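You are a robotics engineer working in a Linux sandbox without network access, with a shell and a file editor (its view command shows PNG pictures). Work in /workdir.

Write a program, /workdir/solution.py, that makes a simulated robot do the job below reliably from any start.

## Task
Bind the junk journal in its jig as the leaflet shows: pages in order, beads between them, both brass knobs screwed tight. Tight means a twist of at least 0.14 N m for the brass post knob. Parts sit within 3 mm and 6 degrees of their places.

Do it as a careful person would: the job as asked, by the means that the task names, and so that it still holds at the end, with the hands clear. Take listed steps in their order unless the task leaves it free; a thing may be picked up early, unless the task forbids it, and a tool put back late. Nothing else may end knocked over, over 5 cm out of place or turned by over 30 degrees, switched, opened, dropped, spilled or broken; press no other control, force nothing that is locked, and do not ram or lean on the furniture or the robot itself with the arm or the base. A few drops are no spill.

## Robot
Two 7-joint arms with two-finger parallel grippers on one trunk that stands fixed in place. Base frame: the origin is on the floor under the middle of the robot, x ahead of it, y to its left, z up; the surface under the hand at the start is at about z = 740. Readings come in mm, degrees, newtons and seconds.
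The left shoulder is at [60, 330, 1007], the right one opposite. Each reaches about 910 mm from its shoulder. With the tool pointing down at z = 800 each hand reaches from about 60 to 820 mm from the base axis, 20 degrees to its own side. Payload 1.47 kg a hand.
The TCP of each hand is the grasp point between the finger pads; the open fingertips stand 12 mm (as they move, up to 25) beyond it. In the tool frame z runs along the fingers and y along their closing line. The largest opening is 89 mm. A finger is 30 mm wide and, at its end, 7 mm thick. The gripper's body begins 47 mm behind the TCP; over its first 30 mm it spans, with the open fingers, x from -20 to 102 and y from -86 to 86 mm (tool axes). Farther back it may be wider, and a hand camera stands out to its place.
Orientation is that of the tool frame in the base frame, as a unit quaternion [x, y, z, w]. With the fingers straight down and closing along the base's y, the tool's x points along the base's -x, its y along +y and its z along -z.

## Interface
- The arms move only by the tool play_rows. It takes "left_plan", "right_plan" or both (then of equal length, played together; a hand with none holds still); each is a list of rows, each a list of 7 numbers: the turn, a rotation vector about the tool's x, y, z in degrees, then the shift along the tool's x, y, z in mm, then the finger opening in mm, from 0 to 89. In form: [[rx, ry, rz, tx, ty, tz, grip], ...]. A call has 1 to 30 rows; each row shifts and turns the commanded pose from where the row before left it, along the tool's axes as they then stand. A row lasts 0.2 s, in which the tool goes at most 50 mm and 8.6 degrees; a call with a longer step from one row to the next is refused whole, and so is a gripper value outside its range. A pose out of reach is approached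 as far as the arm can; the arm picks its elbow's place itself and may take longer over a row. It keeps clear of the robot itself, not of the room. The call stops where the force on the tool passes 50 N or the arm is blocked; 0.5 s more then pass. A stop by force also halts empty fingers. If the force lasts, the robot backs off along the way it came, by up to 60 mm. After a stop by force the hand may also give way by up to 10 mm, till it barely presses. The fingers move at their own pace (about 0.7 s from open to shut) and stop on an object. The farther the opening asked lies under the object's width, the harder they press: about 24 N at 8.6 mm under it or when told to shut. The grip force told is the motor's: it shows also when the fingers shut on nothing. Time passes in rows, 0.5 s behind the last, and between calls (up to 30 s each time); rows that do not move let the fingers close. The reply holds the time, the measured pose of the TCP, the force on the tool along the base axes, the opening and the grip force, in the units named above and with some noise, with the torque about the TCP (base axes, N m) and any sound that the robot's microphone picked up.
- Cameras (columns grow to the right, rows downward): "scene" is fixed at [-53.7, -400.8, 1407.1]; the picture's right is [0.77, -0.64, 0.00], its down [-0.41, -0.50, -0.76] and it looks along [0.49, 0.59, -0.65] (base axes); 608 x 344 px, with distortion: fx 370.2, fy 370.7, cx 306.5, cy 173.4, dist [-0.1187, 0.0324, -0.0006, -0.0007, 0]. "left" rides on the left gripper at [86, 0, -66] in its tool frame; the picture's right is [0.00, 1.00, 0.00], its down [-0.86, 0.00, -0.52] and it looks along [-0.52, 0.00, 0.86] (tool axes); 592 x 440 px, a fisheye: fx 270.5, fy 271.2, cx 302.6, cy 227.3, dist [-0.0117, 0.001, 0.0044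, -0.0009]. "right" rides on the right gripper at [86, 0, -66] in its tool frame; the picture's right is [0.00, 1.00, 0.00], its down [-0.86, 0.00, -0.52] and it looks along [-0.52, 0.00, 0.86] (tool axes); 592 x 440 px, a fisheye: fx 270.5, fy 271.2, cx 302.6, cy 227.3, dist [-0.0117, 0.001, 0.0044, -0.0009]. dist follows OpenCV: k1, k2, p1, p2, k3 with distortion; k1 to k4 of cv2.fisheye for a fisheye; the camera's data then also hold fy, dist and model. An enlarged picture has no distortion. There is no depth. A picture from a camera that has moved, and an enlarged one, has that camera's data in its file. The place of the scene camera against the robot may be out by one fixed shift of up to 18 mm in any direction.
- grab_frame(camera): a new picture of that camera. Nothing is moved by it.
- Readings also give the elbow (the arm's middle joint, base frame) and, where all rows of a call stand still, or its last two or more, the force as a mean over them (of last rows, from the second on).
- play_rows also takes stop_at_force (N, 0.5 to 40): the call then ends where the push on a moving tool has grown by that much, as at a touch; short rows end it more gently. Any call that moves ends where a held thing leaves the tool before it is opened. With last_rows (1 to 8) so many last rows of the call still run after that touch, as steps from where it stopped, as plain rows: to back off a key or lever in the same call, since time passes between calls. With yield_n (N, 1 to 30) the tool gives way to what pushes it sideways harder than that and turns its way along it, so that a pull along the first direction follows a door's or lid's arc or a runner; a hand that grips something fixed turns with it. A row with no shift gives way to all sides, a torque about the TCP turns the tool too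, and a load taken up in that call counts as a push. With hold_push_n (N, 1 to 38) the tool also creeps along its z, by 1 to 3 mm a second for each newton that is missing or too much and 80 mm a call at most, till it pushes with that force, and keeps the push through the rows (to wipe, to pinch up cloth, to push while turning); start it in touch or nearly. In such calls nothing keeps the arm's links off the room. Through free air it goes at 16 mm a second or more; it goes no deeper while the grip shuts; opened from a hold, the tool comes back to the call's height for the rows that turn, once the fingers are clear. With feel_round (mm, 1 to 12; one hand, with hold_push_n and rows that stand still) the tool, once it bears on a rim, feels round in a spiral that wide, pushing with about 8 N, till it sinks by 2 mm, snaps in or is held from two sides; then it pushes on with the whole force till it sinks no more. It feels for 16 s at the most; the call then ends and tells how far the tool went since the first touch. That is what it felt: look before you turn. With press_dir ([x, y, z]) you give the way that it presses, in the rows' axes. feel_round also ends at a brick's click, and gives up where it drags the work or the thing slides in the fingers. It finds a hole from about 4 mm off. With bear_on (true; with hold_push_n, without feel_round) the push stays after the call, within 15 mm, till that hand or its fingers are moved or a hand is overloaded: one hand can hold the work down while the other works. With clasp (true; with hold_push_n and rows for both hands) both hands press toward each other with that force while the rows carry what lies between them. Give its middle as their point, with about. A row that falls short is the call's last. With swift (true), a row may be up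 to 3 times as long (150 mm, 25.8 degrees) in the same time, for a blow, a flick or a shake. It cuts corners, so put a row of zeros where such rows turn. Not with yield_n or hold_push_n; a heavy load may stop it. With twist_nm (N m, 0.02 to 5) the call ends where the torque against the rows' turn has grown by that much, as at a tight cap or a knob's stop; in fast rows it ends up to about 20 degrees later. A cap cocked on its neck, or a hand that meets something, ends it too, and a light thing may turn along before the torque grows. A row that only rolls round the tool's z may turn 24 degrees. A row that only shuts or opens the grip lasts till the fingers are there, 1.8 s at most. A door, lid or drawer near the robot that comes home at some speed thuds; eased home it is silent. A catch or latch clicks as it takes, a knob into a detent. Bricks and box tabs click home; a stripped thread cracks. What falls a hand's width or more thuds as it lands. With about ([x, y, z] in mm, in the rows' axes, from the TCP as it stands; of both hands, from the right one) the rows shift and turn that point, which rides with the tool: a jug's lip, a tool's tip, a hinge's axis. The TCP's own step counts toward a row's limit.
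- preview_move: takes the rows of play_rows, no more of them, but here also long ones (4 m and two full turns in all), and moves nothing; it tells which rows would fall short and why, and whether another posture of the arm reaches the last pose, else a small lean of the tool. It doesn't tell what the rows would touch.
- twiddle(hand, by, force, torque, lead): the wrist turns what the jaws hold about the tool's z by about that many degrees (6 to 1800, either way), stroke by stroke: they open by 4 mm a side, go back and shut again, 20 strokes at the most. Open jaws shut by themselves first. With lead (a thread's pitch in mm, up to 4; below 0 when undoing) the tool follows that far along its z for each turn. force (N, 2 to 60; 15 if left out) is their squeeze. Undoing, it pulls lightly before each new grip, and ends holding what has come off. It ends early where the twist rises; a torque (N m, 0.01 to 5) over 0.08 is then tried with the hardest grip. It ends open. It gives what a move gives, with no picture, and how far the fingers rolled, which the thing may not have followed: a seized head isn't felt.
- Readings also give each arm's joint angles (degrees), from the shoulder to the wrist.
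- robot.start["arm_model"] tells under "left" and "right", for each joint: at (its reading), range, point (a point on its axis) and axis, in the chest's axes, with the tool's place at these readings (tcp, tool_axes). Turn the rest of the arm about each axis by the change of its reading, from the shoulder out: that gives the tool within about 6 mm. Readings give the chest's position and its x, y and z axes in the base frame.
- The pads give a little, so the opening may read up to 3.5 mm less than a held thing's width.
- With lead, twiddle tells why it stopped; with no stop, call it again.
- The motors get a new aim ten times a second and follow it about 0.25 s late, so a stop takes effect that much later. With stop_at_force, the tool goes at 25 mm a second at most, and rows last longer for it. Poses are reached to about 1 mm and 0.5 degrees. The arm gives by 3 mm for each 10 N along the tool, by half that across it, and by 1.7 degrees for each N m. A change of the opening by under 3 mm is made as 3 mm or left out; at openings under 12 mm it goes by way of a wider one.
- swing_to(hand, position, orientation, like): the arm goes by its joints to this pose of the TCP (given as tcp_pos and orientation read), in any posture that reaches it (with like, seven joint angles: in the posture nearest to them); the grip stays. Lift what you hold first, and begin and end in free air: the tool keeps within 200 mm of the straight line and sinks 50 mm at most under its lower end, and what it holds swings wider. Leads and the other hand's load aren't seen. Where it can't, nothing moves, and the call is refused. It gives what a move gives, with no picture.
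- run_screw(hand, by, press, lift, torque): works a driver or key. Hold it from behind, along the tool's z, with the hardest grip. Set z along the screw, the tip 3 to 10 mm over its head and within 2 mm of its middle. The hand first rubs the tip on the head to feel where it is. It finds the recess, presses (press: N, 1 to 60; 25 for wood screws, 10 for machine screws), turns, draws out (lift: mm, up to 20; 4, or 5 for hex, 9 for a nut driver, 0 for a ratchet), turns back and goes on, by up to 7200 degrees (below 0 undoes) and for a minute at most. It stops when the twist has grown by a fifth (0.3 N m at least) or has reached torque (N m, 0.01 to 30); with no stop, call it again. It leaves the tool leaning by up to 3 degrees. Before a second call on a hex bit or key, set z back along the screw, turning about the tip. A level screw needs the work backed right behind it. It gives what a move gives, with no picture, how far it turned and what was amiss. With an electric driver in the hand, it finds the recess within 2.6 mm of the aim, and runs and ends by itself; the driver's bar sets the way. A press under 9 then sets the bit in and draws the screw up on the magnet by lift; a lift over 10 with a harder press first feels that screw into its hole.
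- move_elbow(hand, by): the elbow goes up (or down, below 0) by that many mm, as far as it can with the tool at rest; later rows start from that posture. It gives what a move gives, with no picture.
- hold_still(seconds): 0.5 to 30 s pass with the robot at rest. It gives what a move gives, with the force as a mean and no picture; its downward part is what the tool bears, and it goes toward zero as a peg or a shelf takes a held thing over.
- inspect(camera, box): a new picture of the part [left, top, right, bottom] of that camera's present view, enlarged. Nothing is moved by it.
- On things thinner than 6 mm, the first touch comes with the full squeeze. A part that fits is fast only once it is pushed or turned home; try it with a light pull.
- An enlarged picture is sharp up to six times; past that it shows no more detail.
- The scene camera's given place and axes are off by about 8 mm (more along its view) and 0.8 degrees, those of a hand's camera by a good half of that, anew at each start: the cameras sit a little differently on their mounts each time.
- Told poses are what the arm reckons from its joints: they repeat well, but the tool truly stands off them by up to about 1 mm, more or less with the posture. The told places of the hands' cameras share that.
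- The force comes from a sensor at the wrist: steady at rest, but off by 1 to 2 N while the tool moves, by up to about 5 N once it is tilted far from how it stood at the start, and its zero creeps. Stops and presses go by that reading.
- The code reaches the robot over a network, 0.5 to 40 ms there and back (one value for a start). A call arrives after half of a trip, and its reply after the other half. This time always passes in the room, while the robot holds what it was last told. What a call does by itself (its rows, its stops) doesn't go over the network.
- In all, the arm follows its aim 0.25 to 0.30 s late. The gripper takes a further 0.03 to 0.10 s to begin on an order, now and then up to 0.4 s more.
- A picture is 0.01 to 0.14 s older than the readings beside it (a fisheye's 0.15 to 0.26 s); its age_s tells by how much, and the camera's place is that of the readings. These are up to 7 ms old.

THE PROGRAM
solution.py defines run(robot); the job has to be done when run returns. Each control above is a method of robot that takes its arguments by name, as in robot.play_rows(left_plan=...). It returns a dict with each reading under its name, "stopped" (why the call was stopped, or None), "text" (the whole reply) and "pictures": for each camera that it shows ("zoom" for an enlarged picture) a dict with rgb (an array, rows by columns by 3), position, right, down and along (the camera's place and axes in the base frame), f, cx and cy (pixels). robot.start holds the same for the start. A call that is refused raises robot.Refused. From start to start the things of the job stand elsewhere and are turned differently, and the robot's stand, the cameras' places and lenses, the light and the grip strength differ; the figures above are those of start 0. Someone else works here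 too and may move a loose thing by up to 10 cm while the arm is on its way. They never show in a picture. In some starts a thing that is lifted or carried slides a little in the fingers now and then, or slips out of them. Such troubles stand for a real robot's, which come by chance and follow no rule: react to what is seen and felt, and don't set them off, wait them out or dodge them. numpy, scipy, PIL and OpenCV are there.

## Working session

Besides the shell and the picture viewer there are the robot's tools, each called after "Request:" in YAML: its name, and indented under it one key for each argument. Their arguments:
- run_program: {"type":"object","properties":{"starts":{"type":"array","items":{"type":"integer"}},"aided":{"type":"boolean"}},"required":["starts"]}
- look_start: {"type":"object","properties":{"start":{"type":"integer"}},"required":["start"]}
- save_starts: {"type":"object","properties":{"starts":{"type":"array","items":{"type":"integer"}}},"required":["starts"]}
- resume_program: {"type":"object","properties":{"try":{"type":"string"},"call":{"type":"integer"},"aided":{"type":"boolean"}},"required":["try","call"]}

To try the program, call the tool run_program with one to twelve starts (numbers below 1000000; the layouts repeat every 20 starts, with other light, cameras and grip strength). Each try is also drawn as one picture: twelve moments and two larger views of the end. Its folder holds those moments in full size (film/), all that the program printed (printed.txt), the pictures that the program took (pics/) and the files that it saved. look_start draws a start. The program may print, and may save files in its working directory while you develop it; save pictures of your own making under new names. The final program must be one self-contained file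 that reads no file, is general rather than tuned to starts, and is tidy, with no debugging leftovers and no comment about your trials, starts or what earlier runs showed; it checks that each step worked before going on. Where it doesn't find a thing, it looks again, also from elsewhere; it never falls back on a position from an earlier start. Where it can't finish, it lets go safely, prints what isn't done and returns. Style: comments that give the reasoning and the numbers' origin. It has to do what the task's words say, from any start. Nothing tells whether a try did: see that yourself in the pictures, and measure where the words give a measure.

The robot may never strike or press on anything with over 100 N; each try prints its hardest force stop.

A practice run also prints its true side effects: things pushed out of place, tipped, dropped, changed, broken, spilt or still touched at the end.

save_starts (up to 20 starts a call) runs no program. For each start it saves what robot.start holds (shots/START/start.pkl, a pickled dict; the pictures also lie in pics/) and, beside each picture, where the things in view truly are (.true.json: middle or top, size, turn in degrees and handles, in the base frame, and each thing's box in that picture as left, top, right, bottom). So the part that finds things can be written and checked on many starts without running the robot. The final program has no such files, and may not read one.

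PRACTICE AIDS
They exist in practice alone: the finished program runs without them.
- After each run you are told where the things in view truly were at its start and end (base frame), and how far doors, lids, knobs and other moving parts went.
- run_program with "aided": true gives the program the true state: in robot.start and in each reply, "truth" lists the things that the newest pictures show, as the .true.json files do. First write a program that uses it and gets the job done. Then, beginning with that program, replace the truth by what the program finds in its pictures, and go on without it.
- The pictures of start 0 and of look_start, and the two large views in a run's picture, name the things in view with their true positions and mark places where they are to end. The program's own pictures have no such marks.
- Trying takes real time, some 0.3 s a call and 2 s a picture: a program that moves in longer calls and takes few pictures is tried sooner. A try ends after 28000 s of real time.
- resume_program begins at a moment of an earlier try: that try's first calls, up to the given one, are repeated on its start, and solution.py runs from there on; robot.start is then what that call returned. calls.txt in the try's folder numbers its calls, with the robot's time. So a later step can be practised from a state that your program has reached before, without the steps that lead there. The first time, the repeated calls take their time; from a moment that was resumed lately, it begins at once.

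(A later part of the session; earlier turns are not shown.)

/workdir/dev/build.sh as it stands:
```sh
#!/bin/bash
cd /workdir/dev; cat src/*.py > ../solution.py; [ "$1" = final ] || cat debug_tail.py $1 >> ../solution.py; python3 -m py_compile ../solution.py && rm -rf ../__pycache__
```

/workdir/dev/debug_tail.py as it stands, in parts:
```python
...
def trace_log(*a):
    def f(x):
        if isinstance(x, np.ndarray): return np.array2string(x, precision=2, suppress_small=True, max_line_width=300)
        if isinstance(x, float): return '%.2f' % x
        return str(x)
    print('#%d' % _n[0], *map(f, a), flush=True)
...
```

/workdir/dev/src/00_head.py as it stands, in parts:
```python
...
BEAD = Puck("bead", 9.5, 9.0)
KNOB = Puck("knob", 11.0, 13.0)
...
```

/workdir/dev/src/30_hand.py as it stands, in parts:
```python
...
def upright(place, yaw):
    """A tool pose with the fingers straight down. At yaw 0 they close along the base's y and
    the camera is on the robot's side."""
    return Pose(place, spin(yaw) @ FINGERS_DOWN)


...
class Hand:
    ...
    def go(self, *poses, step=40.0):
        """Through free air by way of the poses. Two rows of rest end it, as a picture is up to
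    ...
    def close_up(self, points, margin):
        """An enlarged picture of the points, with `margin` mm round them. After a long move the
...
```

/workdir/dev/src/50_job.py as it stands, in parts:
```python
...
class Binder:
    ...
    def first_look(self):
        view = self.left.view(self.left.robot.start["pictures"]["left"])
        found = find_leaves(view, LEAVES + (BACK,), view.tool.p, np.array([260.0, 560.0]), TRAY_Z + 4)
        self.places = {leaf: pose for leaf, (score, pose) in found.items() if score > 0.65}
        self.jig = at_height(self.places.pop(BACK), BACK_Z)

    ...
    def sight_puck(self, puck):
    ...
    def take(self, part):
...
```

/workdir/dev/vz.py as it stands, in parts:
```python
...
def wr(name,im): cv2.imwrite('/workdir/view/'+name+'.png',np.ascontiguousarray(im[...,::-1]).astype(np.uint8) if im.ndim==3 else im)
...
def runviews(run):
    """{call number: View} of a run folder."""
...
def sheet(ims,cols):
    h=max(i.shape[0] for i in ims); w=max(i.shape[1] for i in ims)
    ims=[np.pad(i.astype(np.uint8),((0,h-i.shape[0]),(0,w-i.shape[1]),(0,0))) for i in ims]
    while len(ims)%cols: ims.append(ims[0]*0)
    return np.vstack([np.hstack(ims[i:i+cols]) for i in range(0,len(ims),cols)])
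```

```bash
cd /workdir/dev; cat src/40_measure.py src/50_job.py; cat debug_tail.py; cat vz.py
```

```text
# --------------------------------------------------------------------------------------
# Measuring things in close-ups
# --------------------------------------------------------------------------------------

def outline_of(part):
    if isinstance(part, Leaf):
        return partial(leaf_outline, part)
    return bead_outline if part is BEAD else knob_outline


def extent(part):
    """Points round a part, in its own frame, for framing a close-up."""
    if isinstance(part, Leaf):
        (x0, y0), (x1, y1) = part.corners
        return np.array([[x, y, 0.0] for x in (x0, x1) for y in (y0, y1)])
    return ring([0, 0, 0], part.radius, 4)[0]


def handle(part):
    """The point between the fingertips when the part is held, in the part's frame."""
    if isinstance(part, Leaf):
        return np.array([0.0, BUTTON_Y, TIP_GAP])
    return np.array([0.0, 0.0, TIP_GAP - part.height + (1.5 if part is KNOB else 0.0)])


def grasp(part):
    """The tool's pose in the frame of the part that it holds. The fingers close along a leaf's
    length, so that its weight cannot pivot it between them."""
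    return upright(handle(part) + [0, 0, finger_reach(2 * part.radius)], 270.0 if isinstance(part, Leaf) else 20.0)


def measure(view, part, guess, span, spread, turns=(0.0,)):
    """The part's pose, from a guess within `span` mm; None unless its edges bear it out."""
    outline = outline_of(part)
    pivot = Pose(leaf_middle(part) if isinstance(part, Leaf) else [0, 0, 0])
    starts = [guess @ pivot @ Pose([0, 0, 0], spin(a)) @ pivot.inverse() for a in turns]
    start = search(view, outline, starts, span, max(0.5, span / 12))
    pose = fit([view], outline, start, spread, (2.0, 1.2, 0.7, 0.4))
    shares = support(view, outline, pose)
    return pose if np.sort(shares)[-2:].min() > 0.55 and shares.mean() > 0.55 else None


def measure_posts(view, jig, bare, span):
    """The jig's pose from its two posts, of which `bare` mm show; None if one is not there."""
    outline = partial(posts_outline, bare=bare)
    starts = [Pose(jig.p, spin(a) @ jig.R) for a in np.arange(-span, span + 0.1, 1.0)]
    pose = fit([view], outline, search(view, outline, starts, span, 0.5), (3, 3, 0, 0, 0, 3),
               (0.9, 0.6, 0.4))
    return pose if support(view, outline, pose).reshape(2, 2).mean(1).min() > 0.45 else None


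def measure_post(view, top, bare):
    """The place of one post's top, from a guess within 4 mm; None if it is not there."""
    outline = partial(post_outline, bare=bare)
    pose = fit([view], outline, search(view, outline, [Pose(top)], 4.0, 0.4), (3, 3, 0, 0, 0, 0),
               (0.8, 0.5, 0.4))
    return pose.p if support(view, outline, pose).mean() > 0.5 else None


def solve_mount(mount, sightings, leaf_z):
    """The camera's true pose on the tool, from sightings (tool pose, leaf's pose in the camera)
    of one level leaf whose height was felt. Returns it with each sighting's misfit in mm."""
    middle = Pose(leaf_middle(CREAM))
    first = sightings[0][0] @ mount @ sightings[0][1] @ middle

    def misfits(x):
        leaf = Pose([first.p[0] + x[6], first.p[1] + x[7], leaf_z], spin(first.yaw + x[8]))
        offs = [leaf.inverse() @ tool @ mount.moved(x) @ seen @ middle for tool, seen in sightings]
        # Readings and fits are good to about 0.1 mm and 0.06 degrees: a degree weighs 1.5 mm.
        return np.array([[*off.p, *1.5 * Rotation.from_matrix(off.R).as_rotvec(degrees=True)]
                         for off in offs])

    x = least_squares(lambda x: misfits(x).ravel(), np.zeros(9), loss="soft_l1", f_scale=0.2).x
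    return mount.moved(x), np.abs(misfits(x)).max(1)


# --------------------------------------------------------------------------------------
# The job. The left hand builds.
# --------------------------------------------------------------------------------------

class Binder:
    def __init__(self, robot):
        readings = dict(robot.start)
        self.left, self.right = Hand(robot, readings, "left"), Hand(robot, readings, "right")
        self.jig = None                 # pose of the back cover
        self.top_leaf, self.level = BACK, 0.0       # the uppermost leaf and its top's height
        self.places = {}                # where each loose leaf was last seen
        self.spot = {}                  # where to look first for the next bead or knob

    # ---- getting about ----

    @property
    def travel_z(self):
        """The TCP's height at which fingers and load pass over the posts."""
        return BACK_Z + POST_HEIGHT + POST_GAP + finger_reach(20.0) + 4.0

    def travel(self, hand, target, step=40.0):
        """Up, across above the posts, and down to the target."""
        z = self.travel_z
        way = [at_height(hand.aim, z)] if hand.pose.p[2] < z - 3.0 else []
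        if target.p[2] < z - 3.0:
            way.append(at_height(target, z))
        hand.go(*way, target, step=step)

    def look_down_on(self, place, height, yaw=0.0):
        """Takes the left camera `height` mm over the place, tilted a little past it."""
        z = max(place[2] + height - 66.0, self.travel_z)
        yaw = self.left.easy_yaw(place, yaw)
        ahead = spin(yaw) @ [86.0 - 0.3 * height, 0.0, 0.0]
        target = self.left.within_reach(np.array([*(place + ahead)[:2], z]))
        self.travel(self.left, upright(target, yaw))

    # ---- survey ----

    def first_look(self):
        view = self.left.view(self.left.robot.start["pictures"]["left"])
        found = find_leaves(view, LEAVES + (BACK,), view.tool.p, np.array([260.0, 560.0]), TRAY_Z + 4)
        self.places = {leaf: pose for leaf, (score, pose) in found.items() if score > 0.65}
        self.jig = at_height(self.places.pop(BACK), BACK_Z)

    def sight_leaf(self, leaf):
        """The rough pose of a loose leaf from a wide picture over where it was last seen."""
        near = self.places[leaf](leaf_middle(leaf))
        self.look_down_on(near, 260.0)
        view = self.left.wide()
        score, pose = find_leaves(view, [leaf], near, np.array([170.0, 190.0]), TRAY_Z + leaf.height)[leaf]
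        trace_log('sight', leaf.name, score, pose.p, pose.yaw)
        if score < 0.7:
            raise Miss(f"the {leaf.name} is not where it was")
        self.places[leaf] = pose
        return pose

    def calibrate(self, leaf):
        hand = self.left
        pose = self.sight_leaf(leaf)
        sightings = []
        for yaw, height, aside in ((90, 180, 0), (90, 180, 110), (90, 260, 0), (90, 180, -110), (150, 180, 0), (210, 200, 60), (270, 180, -100), (270, 180, 100)):
            self.look_down_on(pose(leaf_middle(leaf)) + spin(yaw) @ [0, aside, 0], height, yaw)
            view = hand.close_up(pose(extent(leaf)), 14.0)
            seen = measure(view, leaf, pose, 14.0, (8, 8, 8, 2, 2, 5), (-4, -2, 0, 2, 4))
            if seen:
                seen = fit([view], outline_of(leaf), seen, (8, 8, 8, 2, 2, 5), (0.5, 0.4))
                pose = Pose(seen.p, spin(seen.yaw))
                sightings.append((view.tool, view.camera.inverse() @ seen))
        if len(sightings) < 5:
            raise Miss(f"the {leaf.name} did not show well enough to calibrate the camera")
        mount, misfit = solve_mount(hand.mount, sightings, pose.p[2])
        pose = sightings[-1][0] @ mount @ sightings[-1][1]
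        hand.order = 14.0
        over = upright([*pose([0.0, BUTTON_Y, 0.0])[:2], TRAY_Z + leaf.height + leaf.button_height + finger_reach(14.0)], 270.0)
        self.travel(hand, raised(over, 7.0))
        touched = hand.feel(raised(over, -6.0), 1.0, 2.0)
        leaf_z = hand.pose.p[2] - finger_reach(14.0) - leaf.button_height
        hand.order = 50.0
        hand.go(raised(over, 20.0))
        trace_log('calib', misfit, leaf_z, touched)
        if not touched or np.sort(misfit)[-2] > 0.6:
            raise Miss("the camera's calibration does not add up")
        hand.mount, _ = solve_mount(mount, sightings, leaf_z)
        trace_log('mount', hand.mount.p, hand.mount.R[:, 0]*57.3, hand.mount.R[:, 2]*57.3)

    def locate_jig(self):
        hand, leaf = self.left, self.top_leaf
        near = self.jig(leaf_middle(leaf))
        self.look_down_on(near, 260.0)
        z = BACK_Z + self.level
        score, pose = find_leaves(hand.wide(), [leaf], near, np.array([180.0, 200.0]), z)[leaf]
        self.look_down_on(pose([0.0, -30.0, 0.0]), 190.0, 20.0)
        view = hand.close_up([*pose(extent(leaf)), *at_height(pose, BACK_Z)([[x, 0, POST_HEIGHT] for x in POST_X])], 12.0)
        if leaf is BACK:
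            starts = [Pose(pose.p, spin(a) @ pose.R) for a in range(-5, 6)]
            pose = fit([view], jig_outline, search(view, jig_outline, starts, 9.0, 0.75), (3, 3, 0, 0, 0, 3))
        else:
            pose = measure(view, leaf, pose, 9.0, (3, 3, 1, 0, 0, 3), (-4, -2, 0, 2, 4))
        jig = pose and measure_posts(view, at_height(pose, BACK_Z), self.bare, 2.0)
        trace_log('jig', score, pose and pose.p, jig and jig.p, jig and jig.yaw)
        if not jig:
            raise Miss("the jig's posts were not found")
        self.jig = jig

    @property
    def bare(self):
        """How much of a post's length is sure to show above the beads."""
        return float(np.clip(POST_HEIGHT - self.level - BEAD.height - 3.0, 7.0, 25.0))

    def post_top(self, post):
        return self.jig([POST_X[post], 0.0, POST_HEIGHT])

    # ---- picking up ----

    def sight_puck(self, puck):
        near = self.spot[puck]
        self.look_down_on(near, 230.0)
        view = self.left.wide()
        seen = {p: find_pucks(view, p, near, (190.0, 260.0), TRAY_Z + p.height) for p in (BEAD, KNOB)}
        trace_log('pucks', [(round(s, 2), *p[:2].astype(int).tolist()) for s, p in seen[puck][:12]])
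        best = [p for s, p in seen[puck] if s > 0.4 * seen[puck][0][0] and np.linalg.norm((p - self.jig([0, -50, 0]))[:2]) > 110]
        best.sort(key=self.left.stretch)
        self.spot[puck] = np.mean(best, axis=0)
        return Pose(best[0])

    def take(self, part):
        hand = self.left
        pose = self.sight_leaf(part) if isinstance(part, Leaf) else self.sight_puck(part)
        hand.order = 2 * part.radius + 8.0
        rise = 22.0 + (part.button_height if isinstance(part, Leaf) else part.height)
        self.travel(hand, raised(pose @ grasp(part), rise))
        view = hand.close_up(pose(extent(part)), 12.0)
        if isinstance(part, Leaf):
            seen = measure(view, part, pose, 9.0, (3, 3, 2, 0, 0, 3), (-4, -2, 0, 2, 4))
        else:
            seen = measure(view, part, pose, 7.0, (3, 3, 2, 0, 0, 0))
        trace_log('take', part.name, pose.p, seen and seen.p, seen and seen.yaw)
        if not seen:
            raise Miss(f"the {part.name} did not show from close by")
        target = seen @ grasp(part)
        hand.go(raised(target, 4.0))
        touched = hand.feel(raised(target, -3.0 if isinstance(part, Leaf) else 0.0), 1.0, 2.0)
        hand.grip(2 * part.radius - 9.0)
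        trace_log('grip', touched, hand.pose.p - target.p, hand.opening, hand.readings['left_force'])
        if not hand.holds(part):
            raise Miss(f"the {part.name} is not in the fingers")
        return hand.pose.inverse() @ seen

    # ---- threading ----

    def thread(self, part, post, held):
        hand = self.left
        is_leaf = isinstance(part, Leaf)

        def over_posts(gap):
            x = 0.0 if is_leaf else POST_X[post]
            return self.jig @ Pose([x, 0.0, POST_HEIGHT + gap + part.height])

        aside = Pose([0.0, 0.0, 0.0] if is_leaf else spin(20.0) @ [18.0, 0.0, 0.0])
        self.travel(hand, over_posts(POST_GAP) @ aside @ held.inverse(), step=30.0)
        guess = hand.pose @ held
        tops = [self.post_top(i) for i in ((0, 1) if is_leaf else (post,))]
        view = hand.close_up([*guess(extent(part)), *tops, *(np.array(tops) - [0, 0, self.bare])], 5.0)
        seen = measure(view, part, guess, 4.0, (3, 3, 2, 2, 2, 3) if is_leaf else (3, 3, 1, 0, 3, 0))
        if not seen or not hand.holds(part):
            raise Miss(f"the {part.name} is no longer square in the fingers")
        was, held = held, hand.pose.inverse() @ seen
        before = self.jig
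        if not is_leaf:
            top = measure_post(view, tops[0], min(self.bare, 15.0))
            if top is None:
                raise Miss("the posts are not where they were")
            self.jig = Pose(self.jig.p + top - tops[0], self.jig.R)
        trace_log('held', held.p, guess.step_to(seen), 'jig', self.jig.p - before.p, hand.readings['left_joint angles'])

        def tool(gap):
            return over_posts(gap) @ held.inverse()

        hand.go(tool(POST_GAP - 2.0))
        hand.go(tool(6.0))
        free = hand.push
        hand.feel(tool(2.5), 2.0, 3.0)
        trace_log('settled', over_posts(2.5).step_to(hand.pose @ held))
        if is_leaf:
            hand.close_up(tops, 8); hand.close_up(tops[0], 5)
        if part is KNOB:
            return held
        seat = self.level + (BEAD.height if is_leaf else 0.0) - POST_HEIGHT
        for gap, step in ((-4.0, 1.0), (-8.0, 2.0), (-14.0, 1.0), (seat + 3.0, 4.0)):
            if gap < seat + 3.0 or gap > hand.aim.p[2] - tool(0.0).p[2]:
                gap, step = seat + 1.0, 1.0
            for radius in (0.8, 0.8, 1.3, 1.8, None):
                caught = hand.feel(tool(gap), step, 2.5 if step < 3 else 4.0) or hand.push > free + 1.5
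                trace_log('lower', gap, caught, over_posts(0.0).step_to(hand.pose @ held), hand.readings['left_force'])
                if not caught:
                    break
                if radius is None:
                    raise Miss(f"the {part.name} caught on the post")
                hand.stir(at_height(tool(0.0), hand.pose.p[2] - 1.5), radius)
            if gap == seat + 1.0:
                break
        caught = hand.feel(tool(seat - 4.0), 1.0, 3.0)
        off = (hand.pose @ held).p - over_posts(seat).p
        trace_log('seated', caught, off, hand.readings['left_force'])
        if not caught or abs(off[2]) > 2.5:
            raise Miss(f"the {part.name} did not slide down to its seat")
        hand.grip(2 * part.radius + 8.0)
        hand.go(at_height(hand.aim, self.travel_z))

    def sight_posts(self, leaf):
        hand = self.left
        self.travel(hand, self.jig @ Pose([0, 0, POST_HEIGHT + POST_GAP + leaf.height]) @ grasp(leaf))
        view = hand.close_up([self.post_top(0), self.post_top(1)], 14.0)
        jig = measure_posts(view, self.jig, self.bare, 4.0)
        trace_log('posts', jig and self.jig.step_to(jig), hand.readings['left_joint angles'], hand.readings['left_elbow'])
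        self.jig = jig

    def bind(self):
        self.first_look()
        self.calibrate(BLUE)
        self.locate_jig()
        self.spot = {puck: self.places[FRONT](leaf_middle(FRONT)) + [-70, -60, 0] for puck in (BEAD, KNOB)}
        for leaf in LEAVES:
            if leaf not in self.places:
                self.places[leaf] = self.places[BLUE]
            for post in (0, 1):
                self.thread(BEAD, post, self.take(BEAD))
            self.sight_posts(leaf)
            self.thread(leaf, None, self.take(leaf))
            self.top_leaf, self.level = leaf, self.level + BEAD.height + leaf.height


def run(robot):
    Binder(robot).bind()


# ===== development only =====
import pickle as _pk, time as _time
_n = [0]
def trace_log(*a):
    def f(x):
        if isinstance(x, np.ndarray): return np.array2string(x, precision=2, suppress_small=True, max_line_width=300)
        if isinstance(x, float): return '%.2f' % x
        return str(x)
    print('#%d' % _n[0], *map(f, a), flush=True)
_call = Hand.call
def _logged(self, control, **arguments):
    _n[0] += 1
    reply = _call(self, control, **arguments)
    if reply.get('pictures'):
        pic = list(reply['pictures'].values())[0]
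        _pk.dump(dict(rgb=pic['rgb'], lens={k: v for k, v in pic.items() if k != 'rgb'}, tool=(self.pose.p, self.pose.R), opening=self.opening, mount=(self.mount.p, self.mount.R)), open('v%03d.pkl' % _n[0], 'wb'))
    if reply.get('stopped') and 'as much as was asked' not in reply['stopped']: trace_log('STOP', reply['stopped'])
    for line in reply['text'].split('\n'):
        if any(w in line for w in ('sound', 'hear', 'thud', 'click', 'crack')): trace_log('SOUND', line)
    return reply
Hand.call = _logged
_reckon = Hand.reckon
def _reckoned(self, rows, exact):
    a = self.aim
    for row in rows: a = a @ Pose(row[3:], turn(row[:3]))
    if exact and np.linalg.norm(rows[:, 3:], axis=1).sum() > 2: open('reckon.txt', 'a').write('%d %.1f %.2f ' % (_n[0], np.linalg.norm(rows[:, 3:], axis=1).sum(), self.doubt) + ' '.join('%.2f' % v for v in a.step_to(self.pose)) + '\n')
    _reckon(self, rows, exact)
Hand.reckon = _reckoned
def resumed(robot, start=0, mount=(87.49, -3.58, -70.72)):
    """A Binder on a resumed try, whose robot.start has no pictures."""
    s0 = _pk.load(open('/workdir/shots/%d/start.pkl' % start, 'rb'))
    class P:
        def __getattr__(self, n): return getattr(robot, n)
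    p = P(); p.start = s0
    b = Binder(p)
    b.left.readings.update({k: v for k, v in robot.start.items() if k != 'pictures'})
    for h in (b.left, b.right):
        h.aim = h.pose; h.order = h.opening
    return b
def mount_of(run, call):
    return Pose(*_pk.load(open(__import__('glob').glob('/workdir/runs/%03d_*/v%03d.pkl' % (run, call))[0], 'rb'))['mount'])
import pickle, cv2, numpy as np, glob, sys
np.set_printoptions(suppress=True,linewidth=200,precision=2)
import types
S=types.ModuleType('S'); sys.modules['S']=S
exec(compile(''.join(open(f).read() for f in sorted(glob.glob('/workdir/dev/src/*.py'))),'S','exec'),S.__dict__)
from S import *
A0=np.array([[0,1,0],[-.8562,0,-.5166],[-.5166,0,.8562]]).T
M0=Pose([86,0,-66.4],Rotation.from_matrix(A0).as_matrix())
def wr(name,im): cv2.imwrite('/workdir/view/'+name+'.png',np.ascontiguousarray(im[...,::-1]).astype(np.uint8) if im.ndim==3 else im)
def oldview(path,mount,opening=89):
    r=pickle.load(open(path,'rb')); return View(list(r['pictures'].values())[0],Pose(*r['pose']),opening,mount)
def draw(view,items,k=1,crop=None):
    im=cv2.resize(view.rgb,None,fx=k,fy=k,interpolation=cv2.INTER_CUBIC).clip(0,255).astype(np.uint8)
    for outline,pose in items:
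        P,uv,n,g=visible_edges(view,outline,pose)
        for p,gi in zip(uv,g):
            q=np.round((p+.5)*k-.5).astype(int); im[max(q[1],0):q[1]+1+(k>1),max(q[0],0):q[0]+1+(k>1)]=[(255,0,0),(255,0,255),(0,255,0),(0,255,255)][gi%4]
    return im
def runviews(run):
    """{call number: View} of a run folder."""
    import os
    if not os.path.isdir(run): run=glob.glob('/workdir/runs/%03d_*'%int(run))[0]
    vs=sorted(glob.glob(run+'/v[0-9]*.pkl'),key=lambda s:int(s.split('/v')[-1][:-4]))
    ps=sorted([p for p in glob.glob(run+'/pics/*.png') if not os.path.basename(p).startswith('000')],key=lambda s:int(os.path.basename(s).split('_')[0]))
    out={}
    for v,p in zip(vs,ps[len(ps)-len(vs):] if len(ps)>=len(vs) else ps):
        d=pickle.load(open(v,'rb')); pic=dict(d['lens']); pic['rgb']=d['rgb'] if 'rgb' in d else cv2.imread(p)[...,::-1]
        out[int(v.split('/v')[-1][:-4])]=View(pic,Pose(*d['tool']),d['opening'],Pose(*d['mount']))
    return out
def sheet(ims,cols):
    h=max(i.shape[0] for i in ims); w=max(i.shape[1] for i in ims)
    ims=[np.pad(i.astype(np.uint8),((0,h-i.shape[0]),(0,w-i.shape[1]),(0,0))) for i in ims]
    while len(ims)%cols: ims.append(ims[0]*0)
    return np.vstack([np.hstack(ims[i:i+cols]) for i in range(0,len(ims),cols)])
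```

```bash
cd /workdir; ls runs | tail -5; tail -60 runs/025_start0/printed.txt | cut -c1-260; tail -20 runs/025_start0/calls.txt | cut -c1-200; cat dev/x_a.py
```

```text
021_start0
022_start0
023_start0
024_start0
025_start0
#198 lower -14.00 False [  0.71  -0.28 -14.2   -0.    -0.15  -0.33] [-0.2, -0.5, 1.0]
#199 lower -39.50 False [  0.51   0.32 -39.7   -0.    -0.15  -0.33] [0.5, -0.2, 1.3]
#200 seated True [ 0.38  0.32 -0.3 ] [0.0, -0.1, 0.9]
#204 pucks [(0.6, 269, -95), (0.56, 283, -162), (0.53, 321, -95), (0.47, 321, -147), (0.42, 321, -44)]
#207 take bead [321.6  -44.17 755.  ] [322.6  -42.65 755.06] -0.00
#210 grip False [ 0.4  -0.55  0.34] 17.60 [-0.3, -0.4, 0.6]
#213 held [ 0.48  0.08 17.86] [-0.16 -0.9  -0.22 -0.   -0.04 -0.  ] jig [0.64 0.04 0.  ] [17.7, -1.3, -10.5, 137.3, -0.1, 43.8, -152.5]
#216 settled [ 0.04 -0.51  0.24  0.02 -0.16 -0.19]
#217 lower -4.00 False [-0.   -0.72 -3.96 -0.   -0.04 -0.19] [0.6, 0.1, 0.5]
#218 lower -8.00 False [-0.7   0.38 -7.66 -0.   -0.04 -0.19] [0.4, -0.7, 1.1]
#219 lower -14.00 False [ -0.3    0.38 -14.36  -0.    -0.04   0.26] [0.4, -0.5, 0.3]
#220 lower -39.50 False [  0.1    0.18 -38.76  -0.    -0.04   0.26] [0.0, -0.2, 1.1]
#221 seated True [-0.24  0.51 -0.16] [0.4, -0.2, 0.8]
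#227 posts [ 0.13  0.06  0.    0.    0.   -0.09] [10.8, -5.0, 11.6, 141.2, 1.3, 43.9, 111.1] [82.9, 314.9, 1303.2]
#229 sight blue page 0.90 [426.8 619.9 748. ] -0.00
#232 take blue page [426.8 619.9 748. ] [428.62 619.41 747.57] -0.19
#235 grip True [ 0.28 -0.01 -0.2 ] 24.00 [0.2, 0.0, 2.8]
#238 held [92.76  0.38 25.57] [ 0.66  0.84 -0.04 -0.17  0.05 -0.22] jig [0. 0. 0.] [5.7, -5.1, 16.5, 141.5, 2.3, 43.3, 110.3]
#241 settled [-0.48 -0.01 -0.47 -0.17  0.05 -0.06]
#246 lower -4.00 False [-0.28 -0.03 -3.71  0.23 -0.2  -0.06] [0.4, -0.7, 0.5]
#247 lower -8.00 False [ 0.46  0.11 -7.78  0.31 -0.28 -0.06] [0.5, -0.1, 0.4]
#248 lower -14.00 False [  0.02   0.47 -13.91   0.23  -0.2   -0.06] [0.5, -0.3, 0.6]
#249 lower -30.50 False [  0.38   0.33 -30.74  -0.09   0.13  -0.06] [0.3, -0.4, 0.5]
#250 seated True [ 0.48  0.13 -0.54] [0.8, -0.3, 0.9]
#255 pucks [(0.59, 269, -94), (0.57, 283, -161), (0.51, 321, -94), (0.41, 321, -146)]
#258 take bead [269.6  -94.77 755.  ] [270.19 -94.43 754.77] -0.00
#261 grip False [-0.69 -0.07 -0.27] 17.60 [0.5, -0.4, 1.1]
#264 held [-0.66  0.12 17.  ] [-0.15  0.26  0.13 -0.   -0.06 -0.  ] jig [-0.34  0.04  0.  ] [5.2, -12.1, 3.2, 149.2, 1.1, 43.0, -152.3]
#267 settled [ 0.32  0.05 -0.1  -0.   -0.06 -0.22]
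#268 lower -4.00 False [ 0.02  0.05 -3.6  -0.   -0.06 -0.22] [0.9, -0.3, 0.4]
#269 lower -8.00 False [ 0.22  0.05 -7.9  -0.   -0.06 -0.22] [0.3, -0.3, 0.7]
#270 lower -14.00 False [  0.22  -0.05 -14.5   -0.    -0.06   0.24] [0.5, -0.5, 0.7]
#271 lower -28.50 False [ -0.08   0.15 -28.8   -0.    -0.06   0.24] [0.4, -0.8, 0.7]
#272 seated True [ 0.32  0.25 -0.2 ] [0.6, -0.6, 1.0]
Traceback (most recent call last):
  File "solution.py", line 1043, in run
    Binder(robot).bind()
    ~~~~~~~~~~~~~~~~~~^^
  File "solution.py", line 1036, in bind
    self.thread(BEAD, post, self.take(BEAD))
                            ~~~~~~~~~^^^^^^
  File "solution.py", line 937, in take
    pose = self.sight_leaf(part) if isinstance(part, Leaf) else self.sight_puck(part)
                                                                ~~~~~~~~~~~~~~~^^^^^^
  File "solution.py", line 926, in sight_puck
    self.look_down_on(near, 230.0)
    ~~~~~~~~~~~~~~~~~^^^^^^^^^^^^^
  File "solution.py", line 844, in look_down_on
    self.travel(self.left, upright(target, yaw))
    ~~~~~~~~~~~^^^^^^^^^^^^^^^^^^^^^^^^^^^^^^^^^
  File "solution.py", line 836, in travel
    hand.go(*way, target, step=step)
    ~~~~~~~^^^^^^^^^^^^^^^^^^^^^^^^^
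  File "solution.py", line 690, in go
    raise Miss(f"the {self.side} hand did not get to {np.round(poses[-1].p)}")
<run_path>.Miss: the left hand did not get to [ 316. -125.  919.]
258 419.6 s inspect
259 420.8 s play_rows
260 422.2 s play_rows
261 423.9 s play_rows
262 428.6 s play_rows
263 430.2 s hold_still
264 430.2 s inspect
265 431.4 s play_rows
266 432.6 s play_rows
267 433.5 s play_rows
268 435.5 s play_rows
269 436.7 s play_rows
270 438.6 s play_rows
271 440.0 s play_rows
272 441.5 s play_rows
273 442.7 s play_rows
274 444.0 s play_rows
275 446.9 s play_rows
276 447.7 s play_rows
277 448.4 s play_rows

def run(robot):
    b = resumed(robot); h = b.left
    h.order = 10.0
    R = h.pose.R; p0 = h.pose.p
    r = h.call('play_rows', left_plan=[[0, 0, 0, 0, 0, 4.0, 10]] * 6, stop_at_force=10.0)
    print(r['stopped'], h.pose.p - p0, h.readings['left_force']); h.aim = h.pose
    for dx in (0.0, 1.0, -1.0):
        h.go(Pose(p0 + [dx * 0.5, 0, 1], R)); h.go(Pose(p0 + [dx, 0, 0], R))
        print('---', dx)
        for i in range(14):
            h.play([[0, 0, 0, 0, 0, 1.0]] + [[0] * 6] * 2)
            trace_log(h.pose.p - p0, h.readings['left_force'], h.opening)
            if h.readings['left_force'][2] > 15: break
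```

View /workdir/runs/025_start0/film.png

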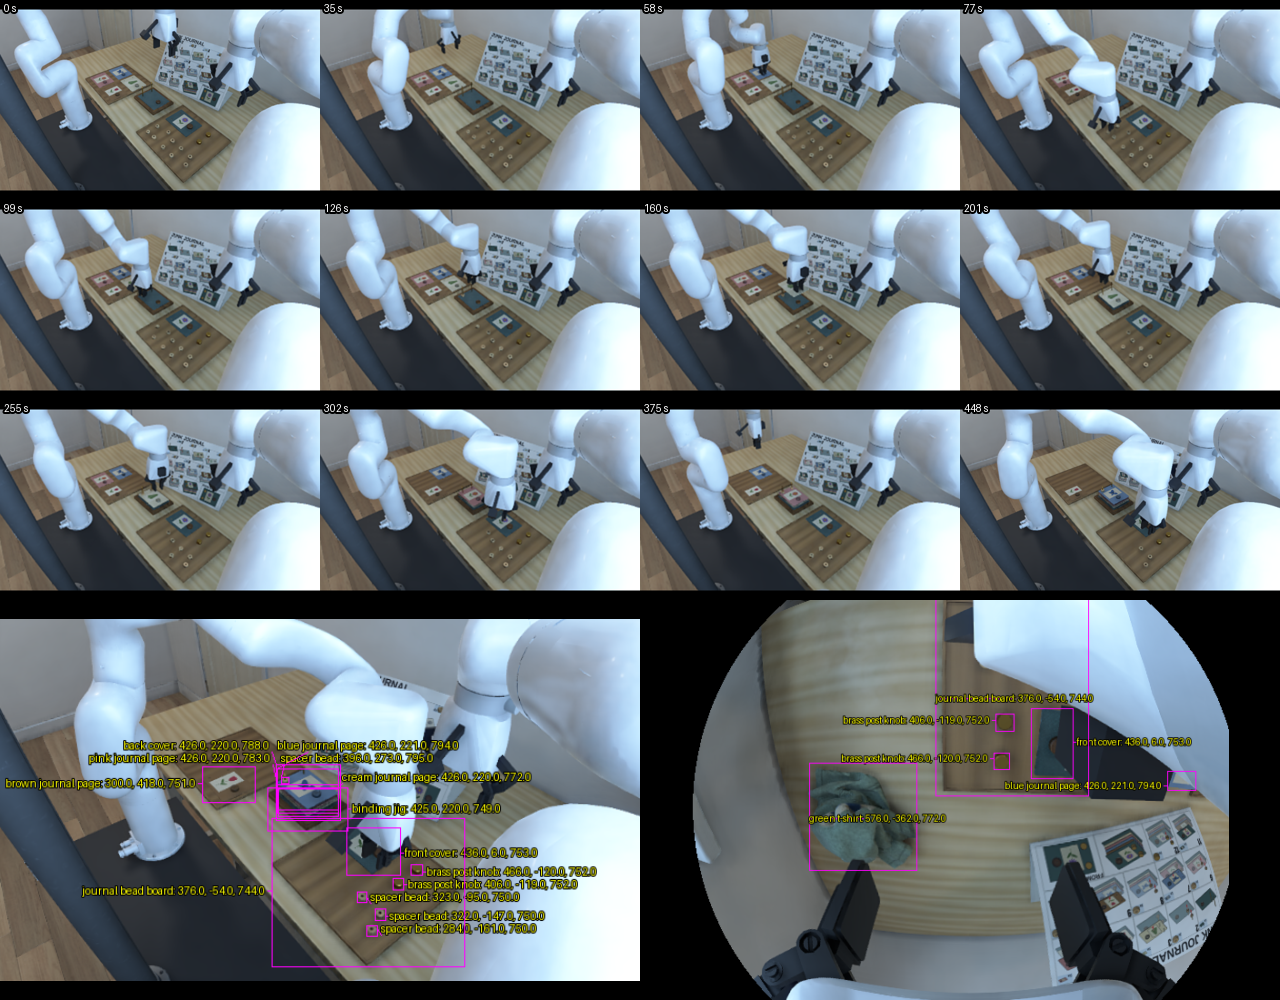

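```bash
cd /workdir/dev; grep -E "mount|jig |posts" ../runs/025_start0/printed.txt | cut -c1-200 | head -30; cat > t.py <<'E'
from vz import *
V=runviews('25')
print(list(V))
ims=[cv2.resize(V[k].rgb,(420,420),interpolation=cv2.INTER_AREA) for k in V if k in (99,101,171,173,243,245)]
wr('a',sheet(ims,3))
E
python3 t.py
```

```text
#31 mount [ 87.57  -3.38 -70.82] [-0.25 57.3   0.03] [-29.94  -0.15  48.86]
#37 jig 0.92 [424.68 271.79 758.  ] [424.32 271.2  758.  ] 0.67
#48 held [ 0.23  0.12 17.58] [-0.19  0.07  0.09 -0.   -0.03 -0.  ] jig [0.5  1.18 0.  ] [37.5, -14.1, -29.2, 149.0, -10.4, 43.8, -142.7]
#69 held [ 0.57  0.07 17.63] [ 0.26 -0.33 -0.09  0.    0.11 -0.  ] jig [ 0.17 -0.82  0.  ] [38.1, -1.6, -31.0, 137.8, -0.9, 43.0, -151.3]
#83 posts [ 0.4   0.51  0.    0.    0.   -0.95] [25.6, -4.9, -3.3, 141.0, -0.4, 44.0, 113.1] [86.0, 320.9, 1303.1]
#94 held [92.24 -0.02 25.6 ] [1.38 0.02 0.05 0.03 0.04 0.07] jig [0. 0. 0.] [26.6, -5.2, -4.3, 141.7, -0.4, 43.1, 112.4]
#120 held [-0.05  0.1  17.87] [ 0.1  -0.22  0.18  0.   -0.07  0.  ] jig [-0.24  0.01  0.  ] [30.2, -13.0, -22.1, 148.9, -6.9, 43.5, -146.9]
#141 held [-0.23  0.09 17.66] [ 0.04 -0.46 -0.14 -0.   -0.05  0.  ] jig [ 0.05 -0.01  0.  ] [26.5, -1.3, -19.1, 137.5, -1.0, 43.5, -152.4]
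#155 posts [ 0.08 -0.1   0.    0.    0.    0.02] [17.5, -5.1, 4.8, 141.0, 0.8, 44.3, 111.2] [84.1, 318.0, 1302.9]
#166 held [91.96 -1.5  25.71] [-0.51  0.65  0.02 -0.15  0.11  0.66] jig [0. 0. 0.] [22.3, -4.9, -0.1, 141.4, 0.2, 43.3, 112.1]
#192 held [-0.05  0.11 18.  ] [ 0.18 -0.77 -0.23  0.   -0.15  0.  ] jig [-0.08 -0.01  0.  ] [21.8, -12.4, -13.4, 149.0, -4.1, 43.2, -148.3]
#213 held [ 0.48  0.08 17.86] [-0.16 -0.9  -0.22 -0.   -0.04 -0.  ] jig [0.64 0.04 0.  ] [17.7, -1.3, -10.5, 137.3, -0.1, 43.8, -152.5]
#227 posts [ 0.13  0.06  0.    0.    0.   -0.09] [10.8, -5.0, 11.6, 141.2, 1.3, 43.9, 111.1] [82.9, 314.9, 1303.2]
#238 held [92.76  0.38 25.57] [ 0.66  0.84 -0.04 -0.17  0.05 -0.22] jig [0. 0. 0.] [5.7, -5.1, 16.5, 141.5, 2.3, 43.3, 110.3]
#264 held [-0.66  0.12 17.  ] [-0.15  0.26  0.13 -0.   -0.06 -0.  ] jig [-0.34  0.04  0.  ] [5.2, -12.1, 3.2, 149.2, 1.1, 43.0, -152.3]
[3, 7, 10, 13, 16, 19, 22, 25, 28, 34, 37, 39, 42, 48, 60, 63, 69, 83, 85, 88, 94, 99, 101, 111, 114, 120, 132, 135, 141, 155, 157, 160, 166, 171, 173, 183, 186, 192, 204, 207, 213, 227, 229, 232, 238, 243, 245, 255, 258, 264]
```

View /workdir/view/a.png

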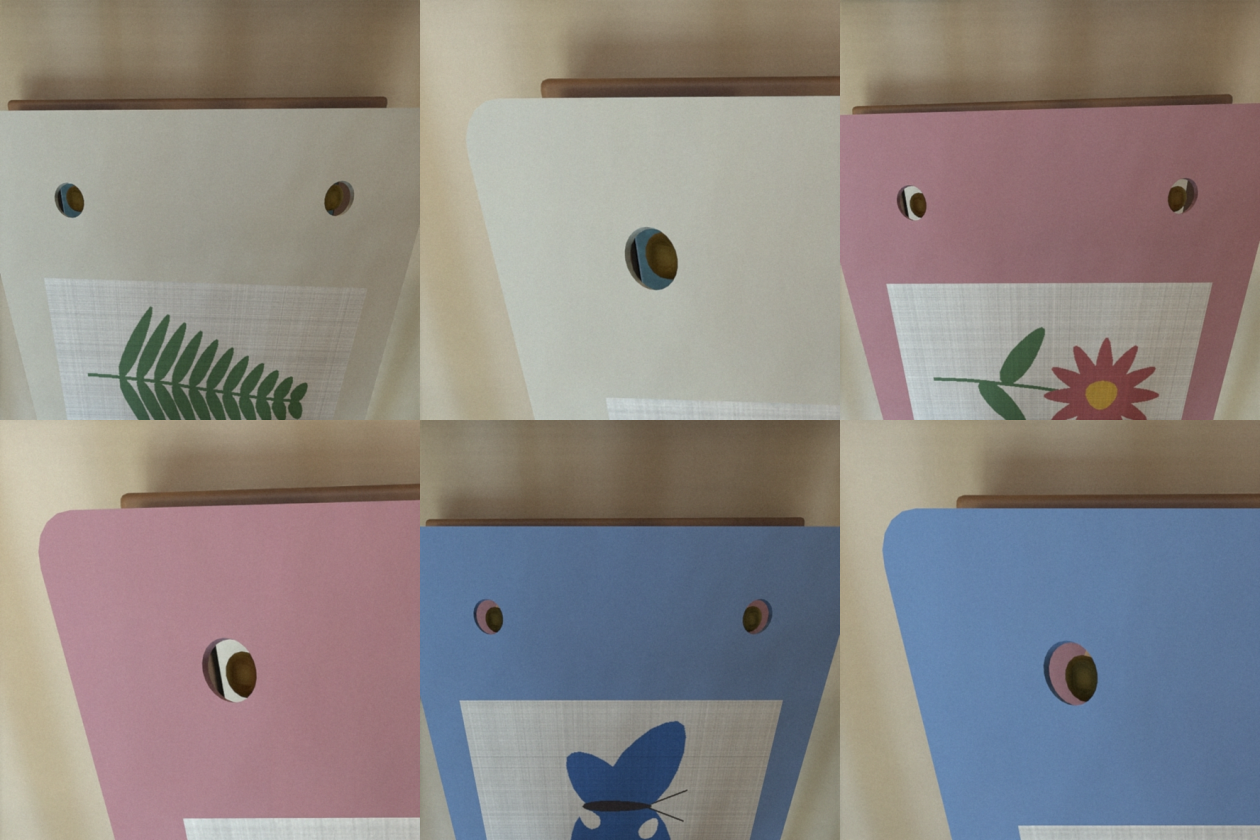

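```bash
cd /workdir/dev; python3 - <<'E'
import re
p='src/50_job.py'; s=open(p).read()
s=s.replace("""        if is_leaf:
            hand.close_up(tops, 8); hand.close_up(tops[0], 5)
""","""        if is_leaf:
            hand.close_up(tops, 8)
""")
s=s.replace("""        self.first_look()
""","""        self.first_look()
        self.right.go(upright([300.0, -560.0, 1040.0], 0.0))
""")
s=s.replace("""self.level + BEAD.height + leaf.height
""","""self.level + BEAD.height + leaf.height
        trace_log('JIG', self.jig.p, self.jig.yaw)
        self.sight_puck(KNOB)
""")
open(p,'w').write(s)
E
./build.sh
```

```text
(no output)
```

Request:
run_program:
  starts: [0]

```text
start 0: the program crashed; ended at 235 s after 137 calls; force stops 0; side effects: none; picture: runs/026_start0/film.png
truly, at the start (base frame, mm): spacer bead middle [272.0, 62.0, 750.0], turned -90.0 degrees; spacer bead middle [275.0, 23.0, 750.0], turned 11.0 degrees; cream journal page middle [428.0, 418.0, 751.0], turned -90.0 degrees; spacer bead middle [271.0, -42.0, 750.0], turned -90.0 degrees; spacer bead middle [271.0, -94.0, 750.0], turned -90.0 degrees; pink journal page middle [301.0, 568.0, 751.0], turned -90.0 degrees; spacer bead middle [284.0, -161.0, 750.0], turned 76.0 degrees; spacer bead middle [324.0, 61.0, 750.0], turned -90.0 degrees; blue journal page middle [429.0, 568.0, 751.0], turned -90.0 degrees; spacer bead middle [340.0, 3.0, 750.0], turned 151.0 degrees; spacer bead middle [323.0, -43.0, 750.0], turned -90.0 degrees; brown journal page middle [300.0, 418.0, 751.0], turned -90.0 degrees; spacer bead middle [323.0, -95.0, 750.0], turned -90.0 degrees; spacer bead middle [322.0, -147.0, 750.0], turned -90.0 degrees; front cover middle [436.0, 6.0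, 753.0], turned -90.0 degrees; brass post knob middle [406.0, -119.0, 752.0], turned 90.0 degrees
truly, at the end (base frame, mm): cream journal page middle [426.0, 219.0, 772.0], turned -90.0 degrees; spacer bead middle [276.0, 27.0, 750.0], turned -91.0 degrees; spacer bead middle [271.0, -94.0, 750.0], turned -90.0 degrees; spacer bead middle [284.0, -161.0, 750.0], turned 76.0 degrees; spacer bead middle [396.0, 272.0, 773.0], turned -94.0 degrees; blue journal page middle [429.0, 568.0, 751.0], turned -90.0 degrees; spacer bead middle [340.0, 3.0, 750.0], turned 151.0 degrees; spacer bead middle [323.0, -43.0, 750.0], turned -90.0 degrees; brown journal page middle [300.0, 418.0, 751.0], turned -90.0 degrees; spacer bead middle [323.0, -95.0, 750.0], turned -90.0 degrees; spacer bead middle [322.0, -147.0, 750.0], turned -90.0 degrees; front cover middle [436.0, 6.0, 753.0], turned -90.0 degrees; brass post knob middle [406.0, -119.0, 752.0], turned 90.0 degrees; brass post knob middle [466.0, -120.0, 752.0], turned 90.0 degrees; journal bead board middle [376.0, -54.0, 744.0], turned -90.0 degrees; back cover middle [425.0, 220.0, 788.0], turned -90.0 degrees
84.8, 322.1, 1304.1]
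#87 sight cream page 0.90 [425.8 467.9 748. ] -0.00
#90 take cream page [425.8 467.9 748. ] [428.52 469.63 747.73] -0.25
#93 grip True [ 0.19  0.56 -0.36] 24.00 [0.0, -0.2, 2.4]
#96 held [91.63  0.98 25.9 ] [ 1.19 -0.01  0.37 -0.04  0.02 -0.49] jig [0. 0. 0.] [28.3, -5.2, -5.9, 141.4, -0.8, 43.7, 112.8]
#99 settled [-0.4  -0.11 -0.   -0.04  0.18  0.02]
#102 lower -4.00 False [ 0.1   0.09 -3.6  -0.04  0.18  0.02] [0.2, -0.5, 0.5]
#103 lower -8.00 False [ 0.4  -0.21 -8.3  -0.04  0.18  0.02] [-0.4, 0.1, 0.2]
#104 lower -14.00 True [  0.44  -0.53 -12.24   0.12   0.02   0.1 ] [-0.1, 0.0, 0.6]
#106 lower -14.00 False [  0.31  -0.31 -13.69  -0.04  -0.3   -0.22] [0.1, -0.2, 0.3]
#107 lower -52.50 False [  0.07  -0.24 -52.32  -0.12  -0.22  -0.22] [0.1, 0.1, -0.1]
#108 seated True [ 0.47 -0.34 -0.42] [0.0, -0.1, 0.8]
#113 pucks [(0.59, 270, -43), (0.57, 269, -95), (0.52, 283, -161), (0.5, 321, -147), (0.47, 321, -43), (0.47, 321, -95), (0.47, 338, 1), (0.36, 322, 59)]
#116 take bead [322.44  59.84 755.  ] [323.12  61.21 754.84] -0.00
#119 grip False [ 0.48 -0.11 -0.04] 17.60 [0.5, -0.1, 0.7]
#122 held [-0.36  0.05 17.26] [ 0.77 -0.08  0.1   0.   -0.09  0.  ] jig [-0.37  0.31  0.  ] [31.3, -13.0, -23.2, 148.7, -7.2, 43.6, -145.9]
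#125 settled [-0.5  -0.27 -0.36 -0.   -0.09 -0.19]
#126 lower -4.00 False [-0.53 -0.38 -3.86 -0.02  0.03 -0.19] [0.0, 0.0, 0.8]
#127 lower -8.00 False [-0.1  -0.47 -7.86 -0.   -0.09 -0.19] [0.1, -0.4, 0.6]
#128 lower -14.00 False [ -0.3   -0.17 -14.06  -0.    -0.09   0.26] [0.6, 0.2, 0.9]
#129 lower -50.50 False [ -0.1   -0.57 -50.26  -0.    -0.09   0.26] [0.1, -0.1, 0.8]
#130 seated True [ 0.   -0.47 -0.26] [0.4, 0.1, 1.1]
#134 pucks [(0.57, 322, -43), (0.56, 270, -94), (0.53, 283, -161), (0.52, 270, -43), (0.5, 322, -95), (0.45, 321, -146), (0.43, 339, 2)]
#137 take bead [270.07 -43.41 755.  ] None None
Traceback (most recent call last):
  File "solution.py", line 1046, in run
    Binder(robot).bind()
    ~~~~~~~~~~~~~~~~~~^^
  File "solution.py", line 1037, in bind
    self.thread(BEAD, post, self.take(BEAD))
                            ~~~~~~~~~^^^^^^
  File "solution.py", line 948, in take
    raise Miss(f"the {part.name} did not show from close by")
<run_path>.Miss: the bead did not show from close by
```

```bash
cd /workdir/dev; python3 - <<'E'
p='src/50_job.py'; s=open(p).read()
s=s.replace("""    def take(self, part):
""","""    def take(self, part):
        for _ in range(4):
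            try:
                return self.take_once(part)
            except Miss as miss:
                trace_log('MISS', miss)

    def take_once(self, part):
""")
open(p,'w').write(s)
E
./build.sh
```

```text
(no output)
```

Request:
run_program:
  starts: [0]

```text
start 0: the program ran to its end; ended at 652 s after 396 calls; force stops 0; side effects: none; picture: runs/027_start0/film.png
truly, at the start (base frame, mm): spacer bead middle [272.0, 62.0, 750.0], turned -90.0 degrees; spacer bead middle [275.0, 23.0, 750.0], turned 11.0 degrees; cream journal page middle [428.0, 418.0, 751.0], turned -90.0 degrees; spacer bead middle [271.0, -42.0, 750.0], turned -90.0 degrees; spacer bead middle [271.0, -94.0, 750.0], turned -90.0 degrees; pink journal page middle [301.0, 568.0, 751.0], turned -90.0 degrees; spacer bead middle [284.0, -161.0, 750.0], turned 76.0 degrees; spacer bead middle [324.0, 61.0, 750.0], turned -90.0 degrees; blue journal page middle [429.0, 568.0, 751.0], turned -90.0 degrees; spacer bead middle [340.0, 3.0, 750.0], turned 151.0 degrees; spacer bead middle [323.0, -43.0, 750.0], turned -90.0 degrees; brown journal page middle [300.0, 418.0, 751.0], turned -90.0 degrees; spacer bead middle [323.0, -95.0, 750.0], turned -90.0 degrees; spacer bead middle [322.0, -147.0, 750.0], turned -90.0 degrees; front cover middle [436.0, 6.0, 753.0], turned -90.0 degrees; brass post knob middle [406.0, -119.0, 752.0], turned 90.0 degrees
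truly, at the end (base frame, mm): cream journal page middle [426.0, 220.0, 772.0], turned -90.0 degrees; pink journal page middle [426.0, 220.0, 783.0], turned -90.0 degrees; spacer bead middle [395.0, 273.0, 807.0], turned 77.0 degrees; blue journal page middle [426.0, 220.0, 794.0], turned -90.0 degrees; brown journal page middle [426.0, 220.0, 805.0], turned -90.0 degrees; spacer bead middle [456.0, 272.0, 807.0], turned -92.0 degrees; front cover middle [425.0, 220.0, 818.0], turned -90.0 degrees; brass post knob middle [406.0, -119.0, 752.0], turned 90.0 degrees; brass post knob middle [466.0, -120.0, 752.0], turned 90.0 degrees; journal bead board middle [376.0, -54.0, 744.0], turned -90.0 degrees; back cover middle [426.0, 220.0, 788.0], turned -90.0 degrees; binding jig middle [425.0, 220.0, 749.0], turned -90.0 degrees; journal leaflet middle [680.0, 176.0, 873.0], turned -78.0 degrees; green t-shirt middle [576.0, -362.0, 772.0], its own corners (two of the hem, then the upper outer ends) [[581.0, -441.0, 741.0], [572.0, -369.0, 741.0], [674.0, -312.0, 741.0], [499.0, -417.0, 741.0]], the middle of its top edge [598.0, -278.0, 745.0], 20% lying open
#318 seated True [ 0.53  0.24 -0.57] [-0.1, -0.5, 1.5]
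#323 pucks [(0.57, 283, -161), (0.42, 321, -147)]
#326 take bead [ 283.71 -161.72  755.  ] [ 283.68 -161.55  754.72] -0.00
#329 grip False [-0.18 -0.05 -0.12] 18.40 [-0.2, 0.0, 0.7]
#332 held [-0.17  0.03 17.  ] [-0.06  0.    0.27  0.    0.02  0.  ] jig [-0.39  0.14  0.  ] [-1.0, -12.4, 9.6, 148.7, 2.6, 43.6, -153.4]
#335 settled [-0.84  0.07  0.4   0.05  0.37 -0.25]
#336 lower -4.00 False [-0.54 -0.03 -3.5   0.05  0.37 -0.25] [-0.2, -0.4, 0.8]
#337 lower -8.00 False [-0.18 -0.02 -8.    0.09  0.15  0.2 ] [0.1, 0.0, 0.3]
#338 lower -14.00 False [ -0.48   0.08 -14.2    0.09   0.15   0.2 ] [0.8, -0.2, 0.9]
#339 lower -17.50 False [ -0.28   0.08 -17.4    0.09   0.15   0.2 ] [0.3, -0.4, 0.5]
#340 seated True [-0.58  0.28 -0.3 ] [-0.1, -0.9, 0.6]
#344 pucks [(0.47, 320, -146)]
#347 take bead [ 320.71 -146.72  755.  ] [ 322.04 -146.8   754.82] -0.00
#350 grip False [-0.04 -0.4  -0.02] 17.60 [-0.1, -0.4, 1.0]
#353 held [-0.04  0.04 17.28] [ 0.02 -0.35 -0.01  0.   -0.09  0.  ] jig [0.23 0.07 0.  ] [-2.6, -1.6, 9.9, 137.8, 0.1, 43.5, -152.8]
#356 settled [ 0.35  0.29  0.12 -0.13 -0.   -0.03]
#357 lower -4.00 False [-0.24 -0.44 -4.58 -0.25 -0.02 -0.03] [0.1, 0.0, 0.6]
#358 lower -8.00 False [ 0.15 -0.41 -7.68 -0.13 -0.   -0.03] [-0.3, -0.4, 0.7]
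#359 lower -14.00 True [ 0.65 -0.61 -9.88 -0.13 -0.   -0.03] [-0.3, -0.8, 1.1]
#361 lower -14.00 False [ -0.26   0.24 -13.68   0.03   0.38  -0.03] [0.0, 0.0, 0.8]
#362 lower -17.50 False [ -0.06   0.28 -17.38   0.15  -0.3   -0.03] [0.2, -0.3, 0.9]
#363 seated True [-0.26  0.18 -0.08] [0.2, -0.5, 0.9]
#369 posts [0.02 0.12 0.   0.   0.   0.12] [-6.2, -5.8, 28.5, 141.2, 4.1, 44.1, 108.9] [79.0, 306.9, 1303.0]
#372 sight front cover 0.92 [434.8  56.9 749. ] -0.00
#376 take front cover [434.8  56.9 749. ] [436.57  57.36 748.35] -0.48
#379 grip True [ 0.21 -0.57 -0.35] 28.00 [0.0, -0.2, 3.2]
#382 held [92.46 -0.06 25.62] [ 0.51 -0.28 -0.24 -0.22 -0.   -0.15] jig [0. 0. 0.] [22.1, -5.2, 0.5, 141.3, -0.2, 44.0, 112.5]
#385 settled [-0.64 -0.19  0.94  0.1  -0.   -0.09]
#388 lower -4.00 False [-0.4  -0.49 -3.86  0.1  -0.    0.07] [0.3, -0.3, 0.7]
#389 lower -8.00 False [-0.6  -0.19 -7.86  0.1  -0.    0.07] [0.3, 0.3, 0.6]
#390 lower -10.50 False [ -0.3   -0.09 -10.56   0.1   -0.     0.07] [-0.2, -0.5, 0.4]
#391 seated True [-0.2  -0.39 -0.66] [0.4, -0.3, 1.6]
#393 JIG [425.6  272.12 758.  ] -0.21
#396 pucks [(0.34, 401, -117), (0.3, 458, -117), (0.09, 410, 133), (0.08, 444, 134)]
```

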